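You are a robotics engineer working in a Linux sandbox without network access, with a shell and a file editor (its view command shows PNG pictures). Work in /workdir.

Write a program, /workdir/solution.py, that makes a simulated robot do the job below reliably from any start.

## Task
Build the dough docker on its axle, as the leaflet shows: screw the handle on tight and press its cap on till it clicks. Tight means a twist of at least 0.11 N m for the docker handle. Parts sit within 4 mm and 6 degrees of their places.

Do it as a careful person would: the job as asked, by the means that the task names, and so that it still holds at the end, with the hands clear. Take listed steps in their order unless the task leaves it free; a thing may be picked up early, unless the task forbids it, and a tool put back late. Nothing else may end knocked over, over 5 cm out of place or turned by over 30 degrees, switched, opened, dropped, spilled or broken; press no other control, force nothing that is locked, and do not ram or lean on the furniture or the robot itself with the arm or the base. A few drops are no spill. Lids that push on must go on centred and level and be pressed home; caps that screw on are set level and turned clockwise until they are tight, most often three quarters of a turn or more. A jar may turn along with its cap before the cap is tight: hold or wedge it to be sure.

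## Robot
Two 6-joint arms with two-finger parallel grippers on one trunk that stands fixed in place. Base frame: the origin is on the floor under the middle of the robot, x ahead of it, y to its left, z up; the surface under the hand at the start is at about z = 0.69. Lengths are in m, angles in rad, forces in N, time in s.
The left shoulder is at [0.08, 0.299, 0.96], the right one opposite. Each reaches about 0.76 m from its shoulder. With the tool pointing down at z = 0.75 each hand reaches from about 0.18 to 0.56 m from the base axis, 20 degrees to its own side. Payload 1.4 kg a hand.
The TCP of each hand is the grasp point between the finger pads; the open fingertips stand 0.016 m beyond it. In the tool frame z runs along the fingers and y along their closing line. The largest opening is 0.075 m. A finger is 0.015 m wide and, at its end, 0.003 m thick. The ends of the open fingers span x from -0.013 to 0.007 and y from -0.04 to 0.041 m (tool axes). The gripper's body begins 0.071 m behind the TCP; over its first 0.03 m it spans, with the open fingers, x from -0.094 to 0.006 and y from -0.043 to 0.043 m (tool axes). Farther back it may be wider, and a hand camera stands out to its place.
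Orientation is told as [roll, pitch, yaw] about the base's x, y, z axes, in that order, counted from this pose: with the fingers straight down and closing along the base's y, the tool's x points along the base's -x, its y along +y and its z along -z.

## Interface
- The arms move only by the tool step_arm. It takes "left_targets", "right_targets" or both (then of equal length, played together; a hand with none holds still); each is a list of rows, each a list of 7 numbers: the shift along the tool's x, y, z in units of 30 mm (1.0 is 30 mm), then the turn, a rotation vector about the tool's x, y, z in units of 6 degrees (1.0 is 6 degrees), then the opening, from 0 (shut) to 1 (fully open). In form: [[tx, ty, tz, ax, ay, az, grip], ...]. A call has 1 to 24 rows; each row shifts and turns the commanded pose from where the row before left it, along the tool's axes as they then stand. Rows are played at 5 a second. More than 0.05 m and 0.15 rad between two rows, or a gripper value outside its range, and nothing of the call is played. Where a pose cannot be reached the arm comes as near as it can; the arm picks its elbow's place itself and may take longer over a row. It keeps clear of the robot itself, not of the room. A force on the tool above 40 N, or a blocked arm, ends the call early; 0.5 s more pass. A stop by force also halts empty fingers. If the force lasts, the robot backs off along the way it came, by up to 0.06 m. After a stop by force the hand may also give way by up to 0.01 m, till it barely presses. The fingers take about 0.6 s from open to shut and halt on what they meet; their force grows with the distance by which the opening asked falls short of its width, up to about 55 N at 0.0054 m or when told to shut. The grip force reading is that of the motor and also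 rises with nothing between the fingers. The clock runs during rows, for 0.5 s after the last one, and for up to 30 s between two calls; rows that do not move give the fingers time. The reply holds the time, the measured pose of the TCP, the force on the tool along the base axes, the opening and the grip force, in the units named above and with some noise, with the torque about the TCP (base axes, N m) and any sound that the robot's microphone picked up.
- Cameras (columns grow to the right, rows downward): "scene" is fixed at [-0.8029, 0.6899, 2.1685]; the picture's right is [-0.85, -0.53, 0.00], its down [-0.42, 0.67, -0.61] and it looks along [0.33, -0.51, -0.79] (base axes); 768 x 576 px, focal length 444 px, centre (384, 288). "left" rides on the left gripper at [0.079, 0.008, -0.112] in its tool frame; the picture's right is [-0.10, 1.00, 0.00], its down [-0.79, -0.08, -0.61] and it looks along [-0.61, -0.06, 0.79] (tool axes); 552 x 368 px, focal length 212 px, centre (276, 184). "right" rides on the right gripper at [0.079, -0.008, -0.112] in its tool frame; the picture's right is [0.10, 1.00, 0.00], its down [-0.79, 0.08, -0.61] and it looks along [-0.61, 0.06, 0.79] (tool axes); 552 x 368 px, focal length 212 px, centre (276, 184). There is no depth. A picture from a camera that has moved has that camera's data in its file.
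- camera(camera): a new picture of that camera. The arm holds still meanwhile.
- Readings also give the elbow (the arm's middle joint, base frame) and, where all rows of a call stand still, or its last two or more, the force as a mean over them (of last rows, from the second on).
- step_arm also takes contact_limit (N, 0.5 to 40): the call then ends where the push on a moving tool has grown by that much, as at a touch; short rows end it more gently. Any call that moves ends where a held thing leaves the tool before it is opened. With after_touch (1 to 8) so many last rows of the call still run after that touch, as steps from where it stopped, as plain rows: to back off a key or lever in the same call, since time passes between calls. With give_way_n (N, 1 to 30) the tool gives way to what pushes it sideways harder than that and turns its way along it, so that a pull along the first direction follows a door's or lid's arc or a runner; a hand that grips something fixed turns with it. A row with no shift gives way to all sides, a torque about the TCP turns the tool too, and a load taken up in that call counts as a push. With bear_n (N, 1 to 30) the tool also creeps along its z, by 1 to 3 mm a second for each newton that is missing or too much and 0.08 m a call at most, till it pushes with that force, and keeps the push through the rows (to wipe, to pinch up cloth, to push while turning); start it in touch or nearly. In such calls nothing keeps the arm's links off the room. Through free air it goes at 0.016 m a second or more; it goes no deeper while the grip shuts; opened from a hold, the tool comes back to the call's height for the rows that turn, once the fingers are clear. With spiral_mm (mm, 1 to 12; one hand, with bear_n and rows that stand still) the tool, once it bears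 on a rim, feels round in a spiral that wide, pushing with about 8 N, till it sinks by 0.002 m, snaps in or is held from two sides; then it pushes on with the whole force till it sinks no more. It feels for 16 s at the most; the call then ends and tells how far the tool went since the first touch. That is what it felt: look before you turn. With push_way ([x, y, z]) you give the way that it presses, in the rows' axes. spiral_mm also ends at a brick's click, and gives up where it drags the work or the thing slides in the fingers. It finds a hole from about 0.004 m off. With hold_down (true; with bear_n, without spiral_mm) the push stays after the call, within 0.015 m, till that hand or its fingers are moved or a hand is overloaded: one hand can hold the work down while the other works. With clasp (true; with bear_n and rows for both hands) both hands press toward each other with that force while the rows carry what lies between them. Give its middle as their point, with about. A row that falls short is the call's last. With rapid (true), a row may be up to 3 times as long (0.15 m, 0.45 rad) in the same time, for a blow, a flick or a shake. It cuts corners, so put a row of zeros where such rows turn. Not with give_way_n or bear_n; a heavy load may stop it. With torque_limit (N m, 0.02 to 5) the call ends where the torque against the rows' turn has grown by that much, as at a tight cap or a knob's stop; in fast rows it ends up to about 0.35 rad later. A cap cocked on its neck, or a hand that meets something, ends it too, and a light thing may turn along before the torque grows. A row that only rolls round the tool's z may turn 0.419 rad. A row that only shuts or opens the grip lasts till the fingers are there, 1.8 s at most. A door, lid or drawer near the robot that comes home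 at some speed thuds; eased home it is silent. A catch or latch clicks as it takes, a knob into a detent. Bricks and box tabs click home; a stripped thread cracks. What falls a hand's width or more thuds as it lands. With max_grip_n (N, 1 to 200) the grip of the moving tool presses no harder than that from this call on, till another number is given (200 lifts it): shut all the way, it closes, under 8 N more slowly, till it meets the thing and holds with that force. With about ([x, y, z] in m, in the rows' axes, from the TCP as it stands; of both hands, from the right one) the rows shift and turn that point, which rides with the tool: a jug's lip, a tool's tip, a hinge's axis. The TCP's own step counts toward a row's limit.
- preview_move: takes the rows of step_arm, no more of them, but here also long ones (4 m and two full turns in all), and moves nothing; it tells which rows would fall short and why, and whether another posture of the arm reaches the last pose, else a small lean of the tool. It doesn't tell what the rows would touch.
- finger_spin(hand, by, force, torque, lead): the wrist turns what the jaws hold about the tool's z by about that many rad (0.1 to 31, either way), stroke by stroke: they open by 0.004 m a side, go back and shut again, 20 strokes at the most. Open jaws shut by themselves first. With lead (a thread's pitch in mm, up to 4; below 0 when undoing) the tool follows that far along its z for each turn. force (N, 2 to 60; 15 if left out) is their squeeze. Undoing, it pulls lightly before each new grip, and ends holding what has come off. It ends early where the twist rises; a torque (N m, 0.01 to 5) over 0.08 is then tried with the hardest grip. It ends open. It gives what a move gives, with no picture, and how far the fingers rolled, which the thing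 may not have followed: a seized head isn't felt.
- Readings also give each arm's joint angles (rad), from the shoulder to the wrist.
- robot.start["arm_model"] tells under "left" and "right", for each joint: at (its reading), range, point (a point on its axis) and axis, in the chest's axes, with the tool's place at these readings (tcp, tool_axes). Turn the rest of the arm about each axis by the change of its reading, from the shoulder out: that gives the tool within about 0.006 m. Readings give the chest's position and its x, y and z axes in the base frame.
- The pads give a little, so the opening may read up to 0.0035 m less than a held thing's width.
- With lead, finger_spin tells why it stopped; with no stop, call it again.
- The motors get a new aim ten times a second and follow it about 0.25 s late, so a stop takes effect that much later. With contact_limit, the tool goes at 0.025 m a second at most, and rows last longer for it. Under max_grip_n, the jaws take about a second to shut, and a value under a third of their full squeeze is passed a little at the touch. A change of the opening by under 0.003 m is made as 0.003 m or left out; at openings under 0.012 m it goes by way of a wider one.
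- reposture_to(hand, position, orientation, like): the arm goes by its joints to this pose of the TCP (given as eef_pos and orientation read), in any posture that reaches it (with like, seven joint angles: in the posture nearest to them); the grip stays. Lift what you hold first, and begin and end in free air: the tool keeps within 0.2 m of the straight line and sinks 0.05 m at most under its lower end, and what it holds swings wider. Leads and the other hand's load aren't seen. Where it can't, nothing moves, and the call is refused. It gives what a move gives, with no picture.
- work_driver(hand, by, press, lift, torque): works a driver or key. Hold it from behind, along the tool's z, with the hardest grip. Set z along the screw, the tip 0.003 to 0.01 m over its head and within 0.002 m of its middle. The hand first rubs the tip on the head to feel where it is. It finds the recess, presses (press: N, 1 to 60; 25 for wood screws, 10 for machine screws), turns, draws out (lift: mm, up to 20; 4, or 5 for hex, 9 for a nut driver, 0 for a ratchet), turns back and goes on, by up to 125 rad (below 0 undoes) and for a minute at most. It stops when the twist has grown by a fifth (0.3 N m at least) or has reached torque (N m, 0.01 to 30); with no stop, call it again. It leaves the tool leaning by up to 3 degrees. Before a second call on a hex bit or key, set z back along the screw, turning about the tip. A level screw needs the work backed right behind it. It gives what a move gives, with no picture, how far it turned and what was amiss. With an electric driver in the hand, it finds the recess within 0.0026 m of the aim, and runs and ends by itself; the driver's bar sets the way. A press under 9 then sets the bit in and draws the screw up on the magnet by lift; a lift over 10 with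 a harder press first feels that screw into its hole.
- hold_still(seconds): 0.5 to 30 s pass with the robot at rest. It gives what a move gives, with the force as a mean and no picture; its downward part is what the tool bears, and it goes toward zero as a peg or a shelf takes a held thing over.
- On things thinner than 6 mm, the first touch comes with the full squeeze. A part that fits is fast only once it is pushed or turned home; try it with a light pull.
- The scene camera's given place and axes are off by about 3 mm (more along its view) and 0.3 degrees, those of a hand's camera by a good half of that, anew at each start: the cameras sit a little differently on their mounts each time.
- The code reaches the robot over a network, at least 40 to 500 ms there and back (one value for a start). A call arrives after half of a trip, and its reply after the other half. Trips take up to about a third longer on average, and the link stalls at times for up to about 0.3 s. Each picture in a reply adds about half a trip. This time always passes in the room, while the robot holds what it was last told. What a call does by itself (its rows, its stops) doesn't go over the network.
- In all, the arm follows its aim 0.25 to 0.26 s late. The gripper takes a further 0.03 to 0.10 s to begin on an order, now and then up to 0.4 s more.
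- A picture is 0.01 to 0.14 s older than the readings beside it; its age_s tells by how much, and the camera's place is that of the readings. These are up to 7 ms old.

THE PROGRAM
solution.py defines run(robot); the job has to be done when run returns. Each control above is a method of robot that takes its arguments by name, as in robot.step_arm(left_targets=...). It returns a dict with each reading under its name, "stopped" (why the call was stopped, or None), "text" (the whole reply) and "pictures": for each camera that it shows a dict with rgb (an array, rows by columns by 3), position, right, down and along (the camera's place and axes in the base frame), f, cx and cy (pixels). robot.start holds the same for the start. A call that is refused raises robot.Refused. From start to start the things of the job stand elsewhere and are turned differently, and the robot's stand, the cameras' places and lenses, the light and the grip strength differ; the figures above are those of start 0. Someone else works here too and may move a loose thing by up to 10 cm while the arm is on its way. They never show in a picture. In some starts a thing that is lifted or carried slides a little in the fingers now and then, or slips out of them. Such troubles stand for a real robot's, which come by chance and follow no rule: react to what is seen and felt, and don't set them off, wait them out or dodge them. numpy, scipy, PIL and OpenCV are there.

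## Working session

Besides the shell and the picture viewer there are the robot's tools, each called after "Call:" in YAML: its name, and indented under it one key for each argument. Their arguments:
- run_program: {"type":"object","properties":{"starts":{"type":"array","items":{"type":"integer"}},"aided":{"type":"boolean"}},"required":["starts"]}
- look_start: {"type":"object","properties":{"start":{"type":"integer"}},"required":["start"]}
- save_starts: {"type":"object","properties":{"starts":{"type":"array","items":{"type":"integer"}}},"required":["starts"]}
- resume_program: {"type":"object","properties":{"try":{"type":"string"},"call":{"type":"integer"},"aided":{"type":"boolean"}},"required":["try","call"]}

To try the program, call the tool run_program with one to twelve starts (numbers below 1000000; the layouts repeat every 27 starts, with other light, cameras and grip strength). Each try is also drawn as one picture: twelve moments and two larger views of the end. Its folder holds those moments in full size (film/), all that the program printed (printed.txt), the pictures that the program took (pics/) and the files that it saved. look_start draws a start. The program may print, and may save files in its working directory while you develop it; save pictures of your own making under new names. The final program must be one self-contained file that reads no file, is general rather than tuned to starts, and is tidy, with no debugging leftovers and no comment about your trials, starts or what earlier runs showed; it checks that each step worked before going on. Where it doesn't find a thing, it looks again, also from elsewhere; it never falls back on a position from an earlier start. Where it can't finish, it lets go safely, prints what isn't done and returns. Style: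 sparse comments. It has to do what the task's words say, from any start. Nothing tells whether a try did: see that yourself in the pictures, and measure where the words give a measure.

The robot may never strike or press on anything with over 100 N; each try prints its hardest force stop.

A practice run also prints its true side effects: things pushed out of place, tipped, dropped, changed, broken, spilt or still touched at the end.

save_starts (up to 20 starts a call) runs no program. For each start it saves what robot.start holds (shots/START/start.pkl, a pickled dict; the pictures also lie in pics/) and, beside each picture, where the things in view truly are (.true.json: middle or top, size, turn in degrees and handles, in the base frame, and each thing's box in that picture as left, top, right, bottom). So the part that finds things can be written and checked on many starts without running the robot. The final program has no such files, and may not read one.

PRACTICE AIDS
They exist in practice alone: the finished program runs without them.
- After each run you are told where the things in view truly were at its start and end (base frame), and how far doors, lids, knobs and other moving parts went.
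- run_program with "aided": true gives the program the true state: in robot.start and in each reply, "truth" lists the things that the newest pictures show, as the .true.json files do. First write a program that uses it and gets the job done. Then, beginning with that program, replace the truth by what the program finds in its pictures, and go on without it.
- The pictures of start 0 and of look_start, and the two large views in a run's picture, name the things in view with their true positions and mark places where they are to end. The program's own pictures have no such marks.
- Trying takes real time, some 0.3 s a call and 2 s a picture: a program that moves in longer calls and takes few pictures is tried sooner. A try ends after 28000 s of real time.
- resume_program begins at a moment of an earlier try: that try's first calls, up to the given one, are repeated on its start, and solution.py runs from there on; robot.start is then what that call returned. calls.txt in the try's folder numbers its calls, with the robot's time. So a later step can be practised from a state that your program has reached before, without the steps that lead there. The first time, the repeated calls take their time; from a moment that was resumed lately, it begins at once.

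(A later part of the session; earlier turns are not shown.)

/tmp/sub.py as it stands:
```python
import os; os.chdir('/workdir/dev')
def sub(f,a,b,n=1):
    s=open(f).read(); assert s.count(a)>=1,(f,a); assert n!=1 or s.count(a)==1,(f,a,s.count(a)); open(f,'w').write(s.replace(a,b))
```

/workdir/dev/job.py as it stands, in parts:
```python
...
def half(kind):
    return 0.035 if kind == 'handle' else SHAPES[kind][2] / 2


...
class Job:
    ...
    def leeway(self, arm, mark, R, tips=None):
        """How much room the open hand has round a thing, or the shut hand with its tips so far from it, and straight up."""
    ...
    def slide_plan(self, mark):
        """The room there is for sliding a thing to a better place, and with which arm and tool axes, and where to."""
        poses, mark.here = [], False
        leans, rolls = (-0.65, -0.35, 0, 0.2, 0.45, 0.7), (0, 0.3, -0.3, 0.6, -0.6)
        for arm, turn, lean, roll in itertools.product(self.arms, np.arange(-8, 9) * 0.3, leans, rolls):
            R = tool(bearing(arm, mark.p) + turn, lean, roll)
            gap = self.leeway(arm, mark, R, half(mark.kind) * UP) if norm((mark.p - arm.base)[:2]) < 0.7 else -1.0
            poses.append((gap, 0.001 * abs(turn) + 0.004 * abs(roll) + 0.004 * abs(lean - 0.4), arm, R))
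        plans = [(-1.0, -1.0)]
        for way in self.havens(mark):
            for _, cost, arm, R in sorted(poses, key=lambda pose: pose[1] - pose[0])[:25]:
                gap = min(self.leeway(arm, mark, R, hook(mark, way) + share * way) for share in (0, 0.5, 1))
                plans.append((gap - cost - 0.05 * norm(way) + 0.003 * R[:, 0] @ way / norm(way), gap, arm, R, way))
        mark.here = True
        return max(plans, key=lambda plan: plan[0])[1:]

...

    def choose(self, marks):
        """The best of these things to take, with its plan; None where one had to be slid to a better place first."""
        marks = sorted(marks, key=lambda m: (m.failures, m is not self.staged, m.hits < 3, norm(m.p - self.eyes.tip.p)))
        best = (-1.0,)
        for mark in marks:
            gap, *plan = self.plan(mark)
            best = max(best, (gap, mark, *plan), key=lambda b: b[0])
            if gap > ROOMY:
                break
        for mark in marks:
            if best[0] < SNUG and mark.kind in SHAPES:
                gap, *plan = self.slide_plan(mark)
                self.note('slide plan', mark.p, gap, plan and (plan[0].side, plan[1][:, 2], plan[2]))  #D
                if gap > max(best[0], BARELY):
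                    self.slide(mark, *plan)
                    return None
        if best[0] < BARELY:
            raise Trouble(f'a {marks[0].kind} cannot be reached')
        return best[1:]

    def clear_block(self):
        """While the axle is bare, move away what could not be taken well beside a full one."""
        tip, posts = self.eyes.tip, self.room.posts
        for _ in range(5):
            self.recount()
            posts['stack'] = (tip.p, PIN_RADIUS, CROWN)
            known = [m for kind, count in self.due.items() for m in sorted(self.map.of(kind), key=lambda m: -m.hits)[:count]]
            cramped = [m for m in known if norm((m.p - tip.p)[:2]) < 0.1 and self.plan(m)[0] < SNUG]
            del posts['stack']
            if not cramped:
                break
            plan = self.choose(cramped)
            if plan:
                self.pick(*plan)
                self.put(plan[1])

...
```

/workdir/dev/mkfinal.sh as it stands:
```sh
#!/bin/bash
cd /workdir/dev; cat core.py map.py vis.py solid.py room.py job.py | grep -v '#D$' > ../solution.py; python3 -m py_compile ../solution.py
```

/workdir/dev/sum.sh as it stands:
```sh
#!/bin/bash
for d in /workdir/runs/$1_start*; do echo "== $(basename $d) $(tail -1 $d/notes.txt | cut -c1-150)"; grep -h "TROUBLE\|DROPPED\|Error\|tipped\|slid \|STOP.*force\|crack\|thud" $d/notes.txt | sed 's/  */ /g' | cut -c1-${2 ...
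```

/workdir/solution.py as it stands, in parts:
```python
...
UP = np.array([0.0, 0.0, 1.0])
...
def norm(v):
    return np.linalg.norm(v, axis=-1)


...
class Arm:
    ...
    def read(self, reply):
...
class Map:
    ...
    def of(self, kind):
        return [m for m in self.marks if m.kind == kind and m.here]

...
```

```bash
cd /workdir; for f in runs/0{2[5-9],3[0-8]}_start*/notes.txt; do grep -h "slide plan\|hooked \[\|slid " $f | sed 's/  */ /g' | awk -v f=${f:5:13} '/slide plan/{plan=$0} /hooked \[/{h=$0} /slid /{sub(/.*\] [0-9.]* \(/,"",plan); gsub(/array/,"",plan); sub(/.*hooked /,"",h); sub(/\] \[.*/,"]",h); s=$0; sub(/.*TRUE /,"",s); print f, plan, h, s}'; done | cut -c1-200
```

```text
025_start35/n 'left', ([ 0.4238, 0.098 , -0.9004]), ([-0.06 , 0. , 0.0035])) [0.013 0.0603 0.297 ] wheel d=[-60.5 -3. 5.5] yaw -129.0 tilt 21
025_start35/n 'left', ([ 0.3757, 0.2192, -0.9004]), ([-0.0779, -0.045 , 0.0035])) [-0.9457 0.4114 0.5708] wheel d=[-81.2 -46.4 8.4] yaw -130.0 tilt 15
025_start35/n 'left', ([ 0.4337, -0.0335, -0.9004]), ([-0.09 , 0. , 0.0035])) [-2.125 -1.2644 -2.5271] wheel d=[-85.8 -2.6 7.6] yaw -127.0 tilt 16
025_start35/n 'left', ([ 0.4836, -0.1616, -0.8602]), ([-0.0779, -0.045 , 0.0035])) [-1.1224 -0.8421 -0.1157] wheel d=[-79.7 -44.6 7.3] yaw -127.0 tilt 15
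025_start35/n 'left', ([ 0.4042, -0.1606, -0.9004]), ([-0.0779, 0.045 , 0.0035])) [-1.3503 -1.0137 -1.6906] wheel d=[-73.1 41.6 7.4] yaw -129.0 tilt 17
025_start35/n 'left', ([ 0.5098, -0.0108, -0.8602]), ([-0.0779, -0.045 , 0.0035])) [ 6.7293 1.4838 -7.8557] wheel d=[-78.7 -40.8 7.3] yaw -139.0 tilt 15
025_start35/n 'left', ([ 0.412 , -0.3005, -0.8602]), ([-0.09 , 0. , 0.0035])) [ 1.7076 -1.6768 -7.4083] wheel d=[-85.7 -6.5 7.7] yaw -125.0 tilt 16
025_start35/n 'left', ([ 0.4534, 0.2333, -0.8602]), ([-0.09 , 0. , 0.0035])) [-1.6696 0.6493 -0.5596] wheel d=[-89.7 -2.2 7.4] yaw -126.0 tilt 16
025_start35/n 'left', ([ 0.5022, 0.0884, -0.8602]), ([-0.0779, 0.045 , 0.0035])) [ 0.4054 1.3866 -0.8911] wheel d=[-78. 44. 8.4] yaw -125.0 tilt 15
025_start35/n 'left', ([ 0.1881, 0.3922, -0.9004]), ([-0.0779, -0.045 , 0.0035])) [-0.8562 1.0949 -2.1161] wheel d=[-74.8 -47.7 7.3] yaw -131.0 tilt 15
025_start35/n 'left', ([ 0.3373, -0.2746, -0.9004]), ([-0.0779, 0.045 , 0.0035])) [-2.2125 0.2591 -1.1404] wheel d=[-76.3 46. 8.3] yaw -129.0 tilt 13
025_start35/n 'left', ([ 0.5351, -0.4017, -0.7432]), ([-0.0779, -0.045 , 0.0035])) [ 2.1043 -0.8573 0.9124] wheel d=[-81.7 -42.1 7.2] yaw -129.0 tilt 12
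025_start35/n 'left', ([ 0.3471, -0.0539, -0.9363]), ([-0.0779, -0.045 , 0.0035])) [-1.9715 -1.4301 -2.3634] wheel d=[-70.7 -42. 7.4] yaw -130.0 tilt 15
025_start35/n 'left', ([ 0.5843, 0.3531, -0.7307]), ([-0.09 , 0. , 0.0035])) [ 3.6728 -0.2674 -8.2274] wheel d=[-85.6 2.4 8.6] yaw -139.0 tilt 13
025_start35/n 'left', ([ 0.5044, -0.0746, -0.8602]), ([-0.0779, 0.045 , 0.0035])) [-0.3381 0.3756 -1.9652] wheel d=[-78. 42.2 8.3] yaw -136.0 tilt 11
025_start39/n 'left', ([-0.5848, -0.0609, -0.8089]), ([ 0.1039, 0.06 , -0. ])) [-31.6974 0.8886 2.6968] wheel d=[46.7 3. 0.5] yaw -27.0 tilt 0
025_start39/n 'right', ([-0.4656, 0.4805, -0.7432]), ([ 0.0346, -0.02 , 0. ])) [-19.7216 1.7338 -2.2283] flange d=[23.9 -2.4 0.5] yaw 144.0 tilt 0
025_start39/n 'right', ([-0.4441, 0.5005, -0.7432]), ([ 0.02 , -0.0346, -0. ])) [ 0.0015 1.2557 -1.2671] flange d=[ 5.3 -9.5 0.5] yaw 146.0 tilt 0
025_start44/n 'left', ([ 0.1925, -0.7513, -0.6313]), ([0.03 , 0.052 , 0.0001])) [ 0.8879 0.0084 -1.8295] ring d=[3.3 3.6 0. ] yaw -19.0 tilt 0
025_start47/n 'right', ([-0.1262, 0.4941, -0.8602]), ([ 0.03 , -0.052, -0. ])) [ 0.4748 -0.2475 0.3734] wheel d=[-10.5 -13.2 0.5] yaw -74.0 tilt 0
025_start47/n 'right', ([ 0.1417, 0.7625, -0.6313]), ([ 0. , -0.09 , 0.0002])) [-0.6247 1.1151 3.3951] flange d=[ 69.7 -100.9 -71. ] yaw -88.0 tilt 0
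025_start48/n 'left', ([ 0.6441, 0.0133, -0.7648]), ([-0.06 , 0. , 0.0035])) [ 5.6286 -1.352 -5.6296] wheel d=[-20.5 3.8 0.8] yaw -55.0 tilt 0
025_start50/n 'right', ([ 0.2088, 0.6357, -0.7432]), ([ 0. , -0.09 , -0.0001])) [ 4.4634 -1.9506 2.5583] flange d=[ 66.7 -145.1 -71. ] yaw -118.0 tilt 0
025_start51/n 'left', ([ 0.0396, -0.6679, -0.7432]), ([0.03 , 0.052 , 0.0002])) [ 0.2664 -0.5235 -0.3194] flange d=[113.9 54.1 -71. ] yaw -92.0 tilt 0
025_start52/n 'right', ([-0.013 , 0.4348, -0.9004]), ([ 0.03 , -0.052, 0. ])) [-0.603 0.6385 -2.6277] ring d=[ 5.6 -1.8 0. ] yaw 12.0 tilt 0
026_start17/n 'right', ([ 0.1648, 0.6625, -0.7307]), ([ 0.02 , -0.0346, 0. ])) [-1.3171 -1.5733 -4.0991] ring d=[ 3.8 -8.2 0. ] yaw -12.0 tilt 0
026_start21/n 'left', ([ 0.644 , 0.0152, -0.7648]), ([-0.06 , 0. , 0.0015])) [ 2.9849 -1.0654 -4.2688] wheel d=[-20.7 3.5 0.3] yaw -56.0 tilt 0
026_start35/n 'left', ([ 0.4239, 0.0974, -0.9004]), ([-0.06 , 0. , 0.0041])) [ 1.1556 -0.9029 -7.0185] wheel d=[-17.7 2. 0.4] yaw -122.0 tilt 0
026_start47/n 'left', ([-0.2259, -0.1905, -0.9553]), ([ 0.1039, 0.06 , -0. ])) [ 2.7968 -0.9933 1.9699] wheel d=[-41. 72.1 0.5] yaw 0.0 tilt 0
026_start47/n 'left', ([-0.284 , -0.488 , -0.8253]), ([ 0.1039, 0.06 , -0. ])) [6.4228 0.7842 2.5354] wheel d=[12.2 5.5 0.5] yaw -107.0 tilt 0
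026_start53/n 'left', ([ 0.0307, -0.509 , -0.8602]), ([0.052, 0.03 , 0. ])) [ 1.4797 1.1239 -2.3102] ring d=[ 3.5 8.8 -0. ] yaw -89.0 tilt 0
027_start32/n 'left', ([-0.1724, -0.5377, -0.8253]), ([0.02 , 0.0346, 0. ])) [ 1.0693 1.2412 -0.6619] wheel d=[ 65.3 -32.6 2.1] yaw 5.0 tilt 0
027_start35/n 'left', ([ 0.4239, 0.0976, -0.9004]), ([-0.06 , 0. , 0.0042])) [ 0.5938 1.2542 -4.4051] wheel d=[-18.4 1.1 0.2] yaw -126.0 tilt 0
027_start35/n 'left', ([-0.3423, -0.4781, -0.8089]), ([ 0.052, -0.03 , 0. ])) [-24.213 -6.4174 1.5597] flange d=[ 68.5 -24.3 0.4] yaw -79.0 tilt 0
027_start37/n 'left', ([ 0.6442, 0.0057, -0.7648]), ([-0.09 , 0. , 0.0071])) [ 1.5491 -1.0408 0.7111] wheel d=[-33.5 4.7 0.8] yaw 110.0 tilt 0
027_start39/n 'left', ([-0.5393, -0.2342, -0.8089]), ([ 0.1039, 0.06 , -0. ])) [-53.9589 -7.2542 -5.8757] board d=[-48.8 213.5 -11.5] yaw -90.0 tilt 0
027_start44/n 'left', ([-0.0252, -0.4342, -0.9004]), ([0.03 , 0.052, 0. ])) [1.0431 0.4076 1.9733] ring d=[-0.9 11.8 -0. ] yaw -19.0 tilt 0
027_start47/n 'left', ([ 0.1998, -0.3864, -0.9004]), ([ 0. , 0.09 , -0.0002])) [-2.8995 -0.4909 -2.9361] wheel d=[-1.3 8.1 0.5] yaw -11.0 tilt 0
027_start47/n 'right', ([-0.125 , 0.4944, -0.8602]), ([ 0.03 , -0.052 , -0.0001])) [ 0.1051 -0.8512 -0.9495] wheel d=[ -5.2 -18.4 0.5] yaw -79.0 tilt 0
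027_start48/n 'right', ([-0.0214, 0.4344, -0.9004]), ([ 0.03 , -0.052 , 0.0001])) [-1.4065 -0.3578 0.2011] wheel d=[ 5. -25.4 0.5] yaw 152.0 tilt 0
027_start48/n 'left', ([ 0.6441, 0.013 , -0.7648]), ([-0.06 , 0. , 0.0015])) [1.8456 0.6765 0.4482] wheel d=[-61.7 -2. 6. ] yaw -53.0 tilt 22
027_start48/n 'left', ([ 0.6177, -0.1831, -0.7648]), ([-0.06 , 0. , 0.0046])) [ -7.8623 -1.0697 -10.8895] wheel d=[-57.1 -3.3 5.8] yaw -53.0 tilt 22
027_start48/n 'left', ([ 0.5358, -0.3576, -0.7648]), ([-0.06 , 0. , 0.0057])) [11.4413 -0.7192 19.6352] wheel d=[-57. -4.7 5.6] yaw -53.0 tilt 21
027_start48/n 'left', ([ 0.5089, 0.0319, -0.8602]), ([-0.0779, -0.045 , 0.0066])) [4.9272 1.3721 4.6774] wheel d=[-26.7 -26. 0.6] yaw -45.0 tilt 0
027_start53/n 'left', ([ 0.0295, -0.5091, -0.8602]), ([0.052, 0.03 , 0. ])) [ 3.4405 -0.6971 0.2204] ring d=[ 3.1 13.1 -0. ] yaw -77.0 tilt 0
028_start35/n 'left', ([ 0.4242, 0.0964, -0.9004]), ([-0.06 , 0. , 0.0035])) [ 2.9183 0.1787 -5.728 ] wheel d=[-16.8 4.3 0.8] yaw -131.0 tilt 0
028_start39/n 'right', ([ 0.4694, 0.1992, -0.8602]), ([-0.0779, 0.045 , 0.0077])) [-5.0515 -0.1514 -7.9605] handle d=[ 58.1 130. -31. ] yaw -90.0 tilt 0
028_start8/no 'left', ([ 0.4243, 0.0955, -0.9004]), ([-0.06 , 0. , 0.0036])) [-0.1806 0.1382 -5.231 ] wheel d=[-18.5 3.3 0.4] yaw -131.0 tilt 0
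031_start12/n 'left', ([-0.4393, 0.0409, -0.8974]), ([ 0.18, 0. , -0. ])) [ 0.5302 -0.5951 3.1096] wheel d=[118.5 -1.7 0.5] yaw -24.0 tilt 0
031_start12/n 'left', ([-0.3363, -0.0671, -0.9394]), ([0.09, 0. , 0. ])) [ 1.971 -0.3743 2.5403] wheel d=[70.1 -1.9 0.5] yaw -24.0 tilt 0
031_start12/n 'left', ([ 0., 0., -1.]), ([ 0.052, 0.03 , -0. ])) [-0.6426 -1.8703 -1.0019] wheel d=[55.7 27.6 0.5] yaw -57.0 tilt 0
031_start12/n 'left', ([ 0., 0., -1.]), ([ 0.045 , 0.0779, -0.0001])) [-2.2739 -0.3907 -0.9992] wheel d=[42.4 52. 0.5] yaw -28.0 tilt 0
031_start19/n 'left', ([-0.3409, 0.0371, -0.9394]), ([0.1039, 0.06 , 0. ])) [ 1.1305 -0.0777 4.1504] wheel d=[16.1 2. 0.5] yaw -158.0 tilt 0
031_start20/n 'left', ([-0.4988, -0.4157, -0.7605]), ([ 0.03 , -0.052, -0. ])) [ 1.8849 -0.1059 3.2254] wheel d=[ 19.5 -36.7 0.5] yaw -91.0 tilt 0
031_start20/n 'right', ([-0.1167, 0.4964, -0.8602]), ([ 0.03 , -0.052, 0. ])) [-1.1597 -0.0582 -4.6714] wheel d=[ -4.7 -18.6 0.5] yaw -82.0 tilt 0
031_start20/n 'left', ([ 0., 0., -1.]), ([ 0.0779, -0.045 , -0. ])) [-1.4338 -0.1631 -1.0468] wheel d=[ 55.5 -27.9 0.5] yaw -43.0 tilt 0
031_start20/n 'right', ([ 0.143 , 0.7623, -0.6313]), ([ 0. , -0.09 , 0.0001])) [-1.5011 1.5637 1.2458] flange d=[ 71.2 -101. -71. ] yaw -69.0 tilt 0
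031_start39/n 'left', ([-0.5766, 0.1837, -0.7961]), ([ 0.09 , 0.1559, -0.0001])) [ 1.0328 -0.7931 8.9789] wheel d=[ 81.9 113.4 0.5] yaw -22.0 tilt 0
031_start39/n 'left', ([-0.241 , -0.244 , -0.9394]), ([0.15, 0. , 0. ])) [-0.605 0.1661 5.3415] wheel d=[63.9 2.3 0.6] yaw -16.0 tilt 0
031_start46/n 'left', ([-0.3405, 0.0405, -0.9394]), ([ 0.1039, 0.06 , -0.0001])) [-0.8926 -0.2051 0.1327] wheel d=[18.8 -1.2 0.5] yaw -158.0 tilt 0
031_start47/n 'right', ([-0.1254, 0.4942, -0.8602]), ([ 0.03 , -0.052, -0. ])) [-1.4246 -0.2431 -1.5286] wheel d=[ -5.7 -18.9 0.5] yaw -81.0 tilt 0
031_start47/n 'left', ([ 0., 0., -1.]), ([ 0.0779, -0.045 , 0. ])) [-2.0493 -0.4975 -0.1369] wheel d=[ 38.2 -19.5 0.5] yaw -36.0 tilt 0
031_start47/n 'right', ([ 0.1448, 0.7619, -0.6313]), ([ 0. , -0.09, 0. ])) [1.8891 0.2271 1.9805] flange d=[ 71.9 -103. -71. ] yaw -92.0 tilt 0
034_start3/no 'right', ([ 0.2773, 0.3351, -0.9004]), ([-0.0194, -0.035 , -0. ])) [ 0.1089 -1.9462 -0.8249] flange d=[ -45.4 -106.2 8.8] yaw 148.0 tilt 0
034_start3/no 'right', ([ 0.3429, 0.2676, -0.9004]), ([-0.036 , -0.0174, -0. ])) [-1.1715 1.7512 0.4035] ring d=[-17.7 -2.2 8.4] yaw 44.0 tilt 180
034_start5/no 'left', ([ 0.2696, 0.3414, -0.9004]), ([ 0.0199, -0.0347, -0. ])) [ 0.9053 -1.6744 1.2255] ring d=[ 4. -14.5 8.4] yaw 29.0 tilt 180
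034_start7/no 'left', ([ 0.1904, -0.3911, -0.9004]), ([ 0.0365, -0.0163, -0. ])) [-1.1277 0.973 -1.9244] cap d=[ 13.7 -11.8 6.7] yaw 143.0 tilt 0
034_start7/no 'right', ([ 0.3962, 0.1794, -0.9004]), ([-0.0018, -0.04 , -0. ])) [ 1.6941 -1.1434 0.9226] ring d=[ -9.1 -25.9 8.5] yaw 142.0 tilt 180
034_start7/no 'left', ([ 0.1986, -0.0065, -0.9801]), ([-0.0023, 0.0399, -0. ])) [1.608 1.5229 0.6984] flange d=[ 2. 16.4 15.3] yaw -138.0 tilt 0
035_start9/no 'left', ([ 0., 0., -1.]), ([ 0.045 , 0.0779, -0. ])) [-1.9381 0.7367 0.2762] wheel d=[46.5 65.9 0.5] yaw 158.0 tilt 0
035_start9/no 'left', ([ 0.176 , 0.0922, -0.9801]), ([0.06, 0. , 0. ])) [-2.5995 -0.1103 -1.8581] wheel d=[24. -0.7 0.5] yaw 158.0 tilt 0
036_start24/n 'left', ([ 0.0402, -0.6679, -0.7432]), ([ 0. , 0.09, -0. ])) [1.4704 2.2556 0.277 ] flange d=[ 84.3 92.8 -71. ] yaw -88.0 tilt 0
036_start66/n 'left', ([-0.4389, 0.0448, -0.8974]), ([ 0.18, 0. , -0. ])) [ 1.3584 -0.5189 4.5928] wheel d=[111.9 -3. 0.5] yaw -29.0 tilt 0
036_start66/n 'left', ([-0.3408, 0.0381, -0.9394]), ([0.0779, 0.045 , 0. ])) [ 1.0354 -0.4164 3.5756] wheel d=[21.4 3.4 0.5] yaw -23.0 tilt 0
037_start62/n 'left', ([-0.3425, 0.0162, -0.9394]), ([ 0.1039, 0.06 , -0. ])) [ 1.7385 -0.5351 4.6257] wheel d=[45.7 21.4 0.5] yaw -56.0 tilt 0
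037_start62/n 'left', ([ 0.424 , 0.0971, -0.9004]), ([-0.06 , 0. , 0.0033])) [-0.5555 -0.3511 -5.9411] wheel d=[-18.7 3. 0.5] yaw -127.0 tilt 0
037_start64/n 'left', ([ 0.6441, 0.0106, -0.7648]), ([-0.09 , 0. , 0.0058])) [ 0.2021 0.8386 -0.5399] wheel d=[-35.1 8.7 0.8] yaw 115.0 tilt 0
037_start71/n 'left', ([ 0.1033, -0.1697, -0.9801]), ([0.03 , 0.052, 0. ])) [-3.142 0.5899 -1.71 ] ring d=[14.5 37.8 -8. ] yaw -55.0 tilt 90
037_start71/n 'left', ([ 0.2126, -0.6344, -0.7432]), ([-0.0331, -0.0225, -0. ])) [2.1045 3.2549 0.0061] ring d=[-20.4 -11.6 8.4] yaw -19.0 tilt 0
037_start71/n 'right', ([ 0.1583, 0.6641, -0.7307]), ([ 0. , -0.09, -0. ])) [ 0.2812 0.7006 -2.7268] ring d=[ -9.7 -12.8 0. ] yaw -28.0 tilt 0
037_start73/n 'left', ([-0.3405, 0.0407, -0.9394]), ([ 0.1039, 0.06 , -0. ])) [ 2.3373 -0.4817 1.8989] wheel d=[58.7 24.4 0.5] yaw -158.0 tilt 0
037_start73/n 'left', ([ 0., 0., -1.]), ([ 0.0779, -0.045 , 0. ])) [ 0.3849 0.2656 -1.6559] wheel d=[ 64.7 -38.5 0.5] yaw -158.0 tilt 0
037_start74/n 'left', ([-0.2786, -0.1999, -0.9394]), ([ 0.03 , -0.052, -0. ])) [-1.4148 0.4203 4.2197] wheel d=[ 5.9 -8.4 0.5] yaw -92.0 tilt 0
037_start74/n 'left', ([ 0., 0., -1.]), ([ 0.0779, -0.045 , -0. ])) [-0.0593 -0.7932 -0.1179] wheel d=[ 68.7 -38.7 0.5] yaw -43.0 tilt 0
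037_start74/n 'right', ([-0.0983, 0.5003, -0.8602]), ([ 0.02 , -0.0346, 0. ])) [-2.6023 -2.0922 -4.4928] wheel d=[ -3.6 -14.2 0.5] yaw -88.0 tilt 0
037_start74/n 'left', ([ 0.1206, 0.1579, -0.9801]), ([ 0.0779, -0.045 , -0. ])) [-0.5454 -0.5098 -1.7216] wheel d=[ 4. -4. 0.5] yaw -19.0 tilt 0
037_start75/n 'left', ([ 0.644 , 0.0182, -0.7648]), ([-0.06 , 0. , 0.0037])) [ 0.5649 0.101 -1.8828] wheel d=[-19.2 4. 0.9] yaw -54.0 tilt 0
037_start80/n 'left', ([ 0.0312, -0.5089, -0.8602]), ([0.052, 0.03 , 0. ])) [-0.2237 0.7637 0.9508] ring d=[ 6.5 12.1 -0. ] yaw -84.0 tilt 0
037_start93/n 'left', ([-0.5751, 0.1885, -0.7961]), ([ 0.09 , 0.1559, -0.0001])) [ 1.4936 -0.6685 7.006 ] wheel d=[32.5 31.1 0.5] yaw -8.0 tilt 0
038_start108/ 'left', ([ 0., 0., -1.]), ([ 0.045 , 0.0779, -0. ])) [ 0.0901 -0.4582 0.407 ] wheel d=[44.7 72.8 0.5] yaw -82.0 tilt 0
038_start108/ 'left', ([ 0., 0., -1.]), ([ 0.0779, -0.045 , 0. ])) [-0.0634 0.1204 0.081 ] wheel d=[ 76.9 -42.4 0.5] yaw -82.0 tilt 0
038_start108/ 'left', ([ 0., 0., -1.]), ([0.045 , 0.0779, 0. ])) [-0.7205 -0.1607 0.0729] wheel d=[46.4 76.7 0.5] yaw -80.0 tilt 0
038_start108/ 'left', ([ 0.1359, 0.1449, -0.9801]), ([ 0.0779, -0.045 , 0. ])) [ 1.3247 1.015 -1.5296] wheel d=[17.8 -8.5 0.5] yaw -82.0 tilt 0
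038_start117/ 'left', ([ 0., 0., -1.]), ([ 0.045 , 0.0779, -0. ])) [-0.5605 0.5099 0.2556] wheel d=[42.3 66. 0.5] yaw 153.0 tilt 0
038_start117/ 'left', ([ 0.1712, 0.1008, -0.9801]), ([0.06, 0. , 0. ])) [-1.4052 -0.4205 -2.1076] wheel d=[20.5 2.6 0.6] yaw 154.0 tilt 0
038_start118/ 'left', ([ 0.6442, -0.0022, -0.7648]), ([-0.06 , 0. , 0.0044])) [ 1.8054 -0.1694 -0.9064] wheel d=[-32.7 -0.8 0.9] yaw 110.0 tilt 0
```

```bash
cd /workdir; for s in 118 121 125; do echo == $s; grep -n "cap" runs/038_start$s/notes.txt | sed 's/  */ /g' | cut -c1-170 | head -24; done
```

```text
== 118
9:[10] new cap [ 0.451 -0.1939 0.708 ] 0.3411
40:[41] mark cap 8 [ 0.4362 -0.1623 0.708 ] 0.0 TRUE cap d=[-5.8 -5.3 -0. ] yaw 95.0 tilt 0
129:[121] new cap [ 0.4265 -0.1358 0.708 ] 0.6023
815:[947] plan cap [ 0.4219 -0.1405 0.7079] 0.022 ('left', -0.8832, 0.59)
822:[956] TROUBLE the cap is not where it was
823:[958] plan cap [ 0.4359 -0.1609 0.708 ] 0.022 ('left', -0.8869, 0.59)
859:[1004] cap TRUE handle d=[-4.9 -4. 35. ] yaw 5.0 tilt 0
== 121
6:[8] new cap [ 0.4992 -0.068 0.708 ] 0.4325
30:[40] new cap [ 0.483 -0.3472 0.708 ] 0.5891
40:[41] mark cap 9 [ 0.4894 -0.0465 0.708 ] 0.0 TRUE ring d=[ 1.4 -52.5 2. ] yaw 31.0 tilt 0
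51:[41] mark cap 1 [ 0.4855 -0.3492 0.708 ] 0.0 TRUE handle d=[ -98.5 -114.2 -29. ] yaw -90.0 tilt 0
210:[225] new cap [ 0.4733 -0.04 0.708 ] 0.6299
456:[499] new cap [ 0.5061 -0.3208 0.708 ] 0.5292
754:[879] plan cap [ 0.4751 -0.038 0.7079] 0.022 ('left', -0.6835, 0.59)
758:[882] TROUBLE the cap is not where it was
759:[882] plan cap [ 0.49 -0.0467 0.7081] 0.022 ('left', -0.3586, 0.59)
764:[889] landed [ 0.5086 -0.659 -0.9165] tip -0.1 [-3.1 1. 5.2] TRUE cap d=[-3. -5.9 0.1] yaw -8.0 tilt 0
771:[893] held 0.6883 [1.6019 0.2997 0. ] 0.0 0.2618 w 0.0245 TRUE cap d=[-1.9 -5.8 0.1] yaw -9.0 tilt 0
774:[896] held 0.6989 [-0.7056 -0.9817 0. ] 0.0 0.2618 w 0.0245 TRUE cap d=[-2.8 -5.5 0.6] yaw -34.0 tilt 1
782:[905] held 0.74 [ 0.291 0.2302 -0. ] 0.0 0.2618 w 0.0245 TRUE cap d=[-1.7 -6.2 -0.1] yaw -33.0 tilt 0
791:[917] cap TRUE cap d=[-0.9 -6.2 2. ] yaw -34.0 tilt 0
== 125
4:[9] new cap [ 0.4369 -0.0318 0.708 ] 0.5435
37:[42] mark cap 11 [ 0.4342 -0.0387 0.708 ] 0.0 TRUE ring d=[-44.8 61.3 2. ] yaw 80.0 tilt 0
229:[239] new cap [ 0.425 -0.0316 0.708 ] 0.6262
715:[834] plan cap [ 0.4252 -0.0295 0.7079] 0.022 ('left', -0.734, 0.45)
719:[837] TROUBLE the cap is not where it was
720:[837] plan cap [ 0.4373 -0.0378 0.7081] 0.022 ('left', -1.0503, 0.45)
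724:[844] landed [ 1.332 -0.4606 -1.1395] tip 0.2 [-1.3 2.3 5.9] TRUE cap d=[0.8 0.2 0.1] yaw 39.0 tilt 0
730:[848] held 0.7164 [ 2.4851 0.1723 -0. ] 0.0 0.2618 w 0.0244 TRUE cap d=[ 1.1 -1.9 0. ] yaw 39.0 tilt 0
732:[851] held 0.7138 [ 0.0118 -0.1262 -0. ] 0.0 0.2618 w 0.0244 TRUE cap d=[ 3.2 -1.4 1.3] yaw 54.0 tilt 0
740:[859] held 0.7325 [ 0.0289 -0.0082 -0. ] 0.0 0.2618 w 0.0244 TRUE cap d=[ 2.7 -0.5 0.8] yaw 54.0 tilt 0
749:[871] cap TRUE cap d=[ 3.4 -1.5 2. ] yaw 55.0 tilt 0
```

```bash
cd /workdir; cat > /tmp/e2.py <<'EOF'
from sub import *
sub('job.py',"""            gap = self.leeway(arm, mark, R, half(mark.kind) * UP) if norm((mark.p - arm.base)[:2]) < 0.7 else -1.0
            poses.append((gap, 0.001 * abs(turn) + 0.004 * abs(roll) + 0.004 * abs(lean - 0.4), arm, R))
""","""            # Level fingertips have no corner to catch in a bore.
            if (lean or roll) and norm((mark.p - arm.base)[:2]) < 0.7:
                cost = 0.001 * abs(turn) + 0.004 * abs(roll) + 0.004 * abs(lean - 0.4)
                poses.append((self.leeway(arm, mark, R, half(mark.kind) * UP), cost, arm, R))
""")
sub('job.py',"""    def choose(self, marks):
        \"\"\"The best of these things to take, with its plan; None where one had to be slid to a better place first.\"\"\"
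        marks = sorted(marks, key=lambda m: (m.failures, m is not self.staged, m.hits < 3, norm(m.p - self.eyes.tip.p)))
""","""    def surest(self):
        \"\"\"Of each kind the marks that were seen most, as many as are still due.\"\"\"
        return [m for kind, count in self.due.items() for m in sorted(self.map.of(kind), key=lambda m: -m.hits)[:count]]

    def choose(self, marks):
        \"\"\"The best of these things to take, with its plan; None where one had to be slid to a better place first.\"\"\"
        sure = self.surest()
        marks = sorted(marks, key=lambda m: (m.failures, m is not self.staged, m not in sure, m.hits < 3, norm(m.p - self.eyes.tip.p)))
""")
sub('job.py',"""            known = [m for kind, count in self.due.items() for m in sorted(self.map.of(kind), key=lambda m: -m.hits)[:count]]
            cramped = [m for m in known if""","""            cramped = [m for m in self.surest() if""")
EOF
PYTHONPATH=/tmp python3 /tmp/e2.py; dev/mkfinal.sh; wc solution.py; grep -n "note\|truth\|trace\|#D\|Rec\|pickle\|open(" solution.py; awk 'length>140' solution.py | wc -l; awk '{ if (length>m) m=length } END {print m}' solution.py
cat > /tmp/lint.py <<'EOF'
import ast,sys,collections,re
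src=open('/workdir/solution.py').read(); t=ast.parse(src)
names=collections.Counter(); attrs_load=collections.Counter(); attrs_store=collections.Counter()
for n in ast.walk(t):
    if isinstance(n,ast.Name) and isinstance(n.ctx,ast.Load): names[n.id]+=1
    if isinstance(n,ast.Attribute):
        (attrs_load if isinstance(n.ctx,ast.Load) else attrs_store)[n.attr]+=1
for n in ast.walk(t):
    if isinstance(n,(ast.FunctionDef,ast.ClassDef)) and not names[n.name] and not attrs_load[n.name] and not n.name.startswith('__'): print('unused def',n.name)
    if isinstance(n,(ast.Import,ast.ImportFrom)):
        for a in n.names:
            if not names[a.asname or a.name]: print('unused import',a.name)
for a in attrs_store:
    if not attrs_load[a]: print('attr never read',a)
for n in t.body:
    if isinstance(n,ast.Assign):
        for x in ast.walk(n):
            if isinstance(x,ast.Name) and isinstance(x.ctx,ast.Store) and not names[x.id]: print('unused global',x.id)
    if isinstance(n,ast.ClassDef):
        for m in n.body:
            if isinstance(m,ast.Assign):
                for x in m.targets:
                    if not attrs_load[x.id] and not names[x.id]: print('unused class attr',x.id)
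for f in ast.walk(t):
    if isinstance(f,ast.FunctionDef):
        st={x.id for x in ast.walk(f) if isinstance(x,ast.Name) and isinstance(x.ctx,ast.Store)}|{a.arg for a in f.args.args}
        ld={x.id for x in ast.walk(f) if isinstance(x,ast.Name) and isinstance(x.ctx,ast.Load)}
        for v in st-ld-{'_','self'}: print('unused local',f.name,v)
import builtins
glob={x.id for n in t.body if isinstance(n,ast.Assign) for x in ast.walk(n) if isinstance(x,ast.Name) and isinstance(x.ctx,ast.Store)}|{n.name for n in t.body if isinstance(n,(ast.FunctionDef,ast.ClassDef))}|{a.asname or a.name for n in t.body if isinstance(n,(ast.Import,ast.ImportFrom)) for a in n.names}
def chk(f):
    st={x.id for x in ast.walk(f) if isinstance(x,ast.Name) and isinstance(x.ctx,ast.Store)}|{x.arg for x in ast.walk(f) if isinstance(x,ast.arg)}|{x.name for x in ast.walk(f) if isinstance(x,(ast.FunctionDef,ast.ExceptHandler))}
    for x in ast.walk(f):
        if isinstance(x,ast.Name) and isinstance(x.ctx,ast.Load) and x.id not in st|glob and not hasattr(builtins,x.id): print('undefined',f.name,x.id)
for n in t.body:
    if isinstance(n,ast.FunctionDef): chk(n)
    if isinstance(n,ast.ClassDef):
        for m in n.body:
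            if isinstance(m,ast.FunctionDef): chk(m)
EOF
python3 /tmp/lint.py; grep -n "#" solution.py
```

```text
  2055  12788 101372 solution.py
812:    x, y, width, height = cv2.boundingRect(valid.astype(np.uint8))
4
157
unused def run
attr never read torque
attr never read patch
attr never read error
unused global COUNTER
13:# Heights of the block's top, the axle's collar, its shoulder and its tip.
74:    # A sliding joint trails its command by FRICTION and by STRAIN for each N m of load, give or take SCATTER.
354:                # The shoulder's swing draws the point in; down to via the elbow makes up for that.
625:# Outer radius, bore radius and thickness of the flat parts.
872:# Convex pieces from the top down, each with the weight of its outline.
1130:# Opening that the fingers read round each thing, and where it lies between them.
1136:# How far off the axis a thing rests on its rim.
1203:    # Each view: bearing, reach and height of the hand, then its turn and lean.
1291:            # A held part lies midway between the fingers, which tells where they are before the camera.
1664:            # Level fingertips have no corner to catch in a bore.
1933:            # A handle that stays behind wedges the jaws apart.
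```

```bash
cd /workdir; awk 'length>132 {print FILENAME":"FNR": "length": "$0}' dev/{core,map,vis,solid,room,job}.py | grep -v '#D$'; grep -n "\.patch\|COUNTER\|\.error\|\.torque" dev/{core,map,vis,solid,room,job}.py | cut -c1-140; grep -n -B2 -A2 "^\s*$" solution.py | awk 'prev ~ /^[0-9]+:\s*$/ && $0 ~ /^[0-9]+:\s*$/ {c++} {prev=$0} END {print c}'; cat -s solution.py | wc -l; grep -n " $" solution.py | head
```

```text
dev/job.py:78: 135:     SURVEY = [(-0.85, 0.3, 1.0, -0.2, 0.2), (-0.8, 0.4, 1.0, 0.5, 0.45), (-0.4, 0.33, 0.99, -0.6, 0.35), (-0.45, 0.36, 0.99, 0.4, 0.4),
dev/job.py:126: 134:             if find.plausible(0.88 if rivals else 1.0, expected=not rivals) or find.misfit < 0.62 and norm(find.p - target.p) < 0.002:
dev/job.py:181: 142:             rings = [ring[ring @ (picture.p - self.axis(top)) > 0] for ring in (circle(0.009, [0], 24), circle(0.0125, [0], 24) - 0.003 * UP)]
dev/job.py:182: 157:             blue = max(np.mean(picture.warmth_at(self.axis(top if kind == 'spacer' else self.top) + ring) < BLUE) for ring in rings[:1 + (kind == 'spacer')])
dev/job.py:245: 135:         mark = self.locate(pictures, 'handle', *scan(pictures, 'handle', BOARD + 0.035, np.outer([-0.025, 0, 0.02], UP), self.taken()))
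dev/job.py:254: 134:             p, score = scan(pictures, kind, BOARD + high, circle(0.05, [-high], 12), self.taken(), rot([0, 0, spin]) @ ON_SIDE, plain)
dev/job.py:276: 141:                 if picture.shows(p) and distance < 0.36 and (picture.p - p) @ up[:, 2] > 0.1 * distance and self.room.fixed(p[None]) > 0.025:
dev/job.py:280: 135:                         best = min(best, (find.misfit - 0.3 * np.log(find.colour.sum() / find.ground.sum()), find), key=lambda b: b[0])
dev/job.py:302: 140:         places = [np.r_[block.p[:2], BOARD] + rot([0, 0, block.spin]) @ [x, y, 0] for x in (-0.1, 0.13) for y in (-0.35, -0.14, 0.14, 0.35)]
dev/job.py:356: 133:                 gap[:len(balls)] = np.minimum(gap[:len(balls)], outside(beside, centres[:, 2] - BOARD - 0.012) - balls[:, 3] + 0.004)
dev/job.py:372: 134:             for yaw in dict.fromkeys(round(snap(mark.kind, ahead + 0.16 * k, mark.spin), 4) for k in sorted(range(-12, 13), key=abs)):
dev/job.py:408: 134:             yaws, turns, heights = ahead + np.pi / 4 + np.array([0, -0.15, 0.15, -0.3]), (0.15, -0.8, -1.75), (TIP + 0.06, TIP + 0.02)
dev/job.py:414: 134:             if all(arm.ease(q) > 0.012 and self.room.gaps(arm, q, 0.06, ['arm', 'axle', 'stack'])[0].min() > 0.012 for q in postures):
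dev/job.py:624: 143:                 spots = spots[norm((spots - mark.p)[:, :2]) > radius_of(held.kind) + (0.08 if mark is block else radius_of(mark.kind) + 0.022)]
dev/job.py:676: 135:         marks = sorted(marks, key=lambda m: (m.failures, m is not self.staged, m not in sure, m.hits < 3, norm(m.p - self.eyes.tip.p)))
dev/core.py:11:COUNTER, BOARD = 0.69, 0.702
dev/core.py:216:        self.torque = np.array(reply[side + '_ft_torque'])
dev/core.py:275:        self.error = np.where(slid, self.aim - self.q - self.lead(self.q, way), np.nan)  #D
dev/map.py:173:                picture.error = error
dev/vis.py:155:        patch = self.patch = Patch(picture, p + bounds)
dev/job.py:143:        self.note('look', arm.side, len(finds), len(pairs), picture.error.std() if pairs else '')  #D
dev/job.py:825:        self.note('first stroke', arm.place_of(arm.held.p), arm.yaw(), arm.force, arm.torque)  #D
dev/job.py:856:            self.note('stroke', start, arm.yaw(), stops, (arm.place_of(CLASP) - eyes.axis(z)) * 1e3, arm.width, arm.force, ar
53
2002
```

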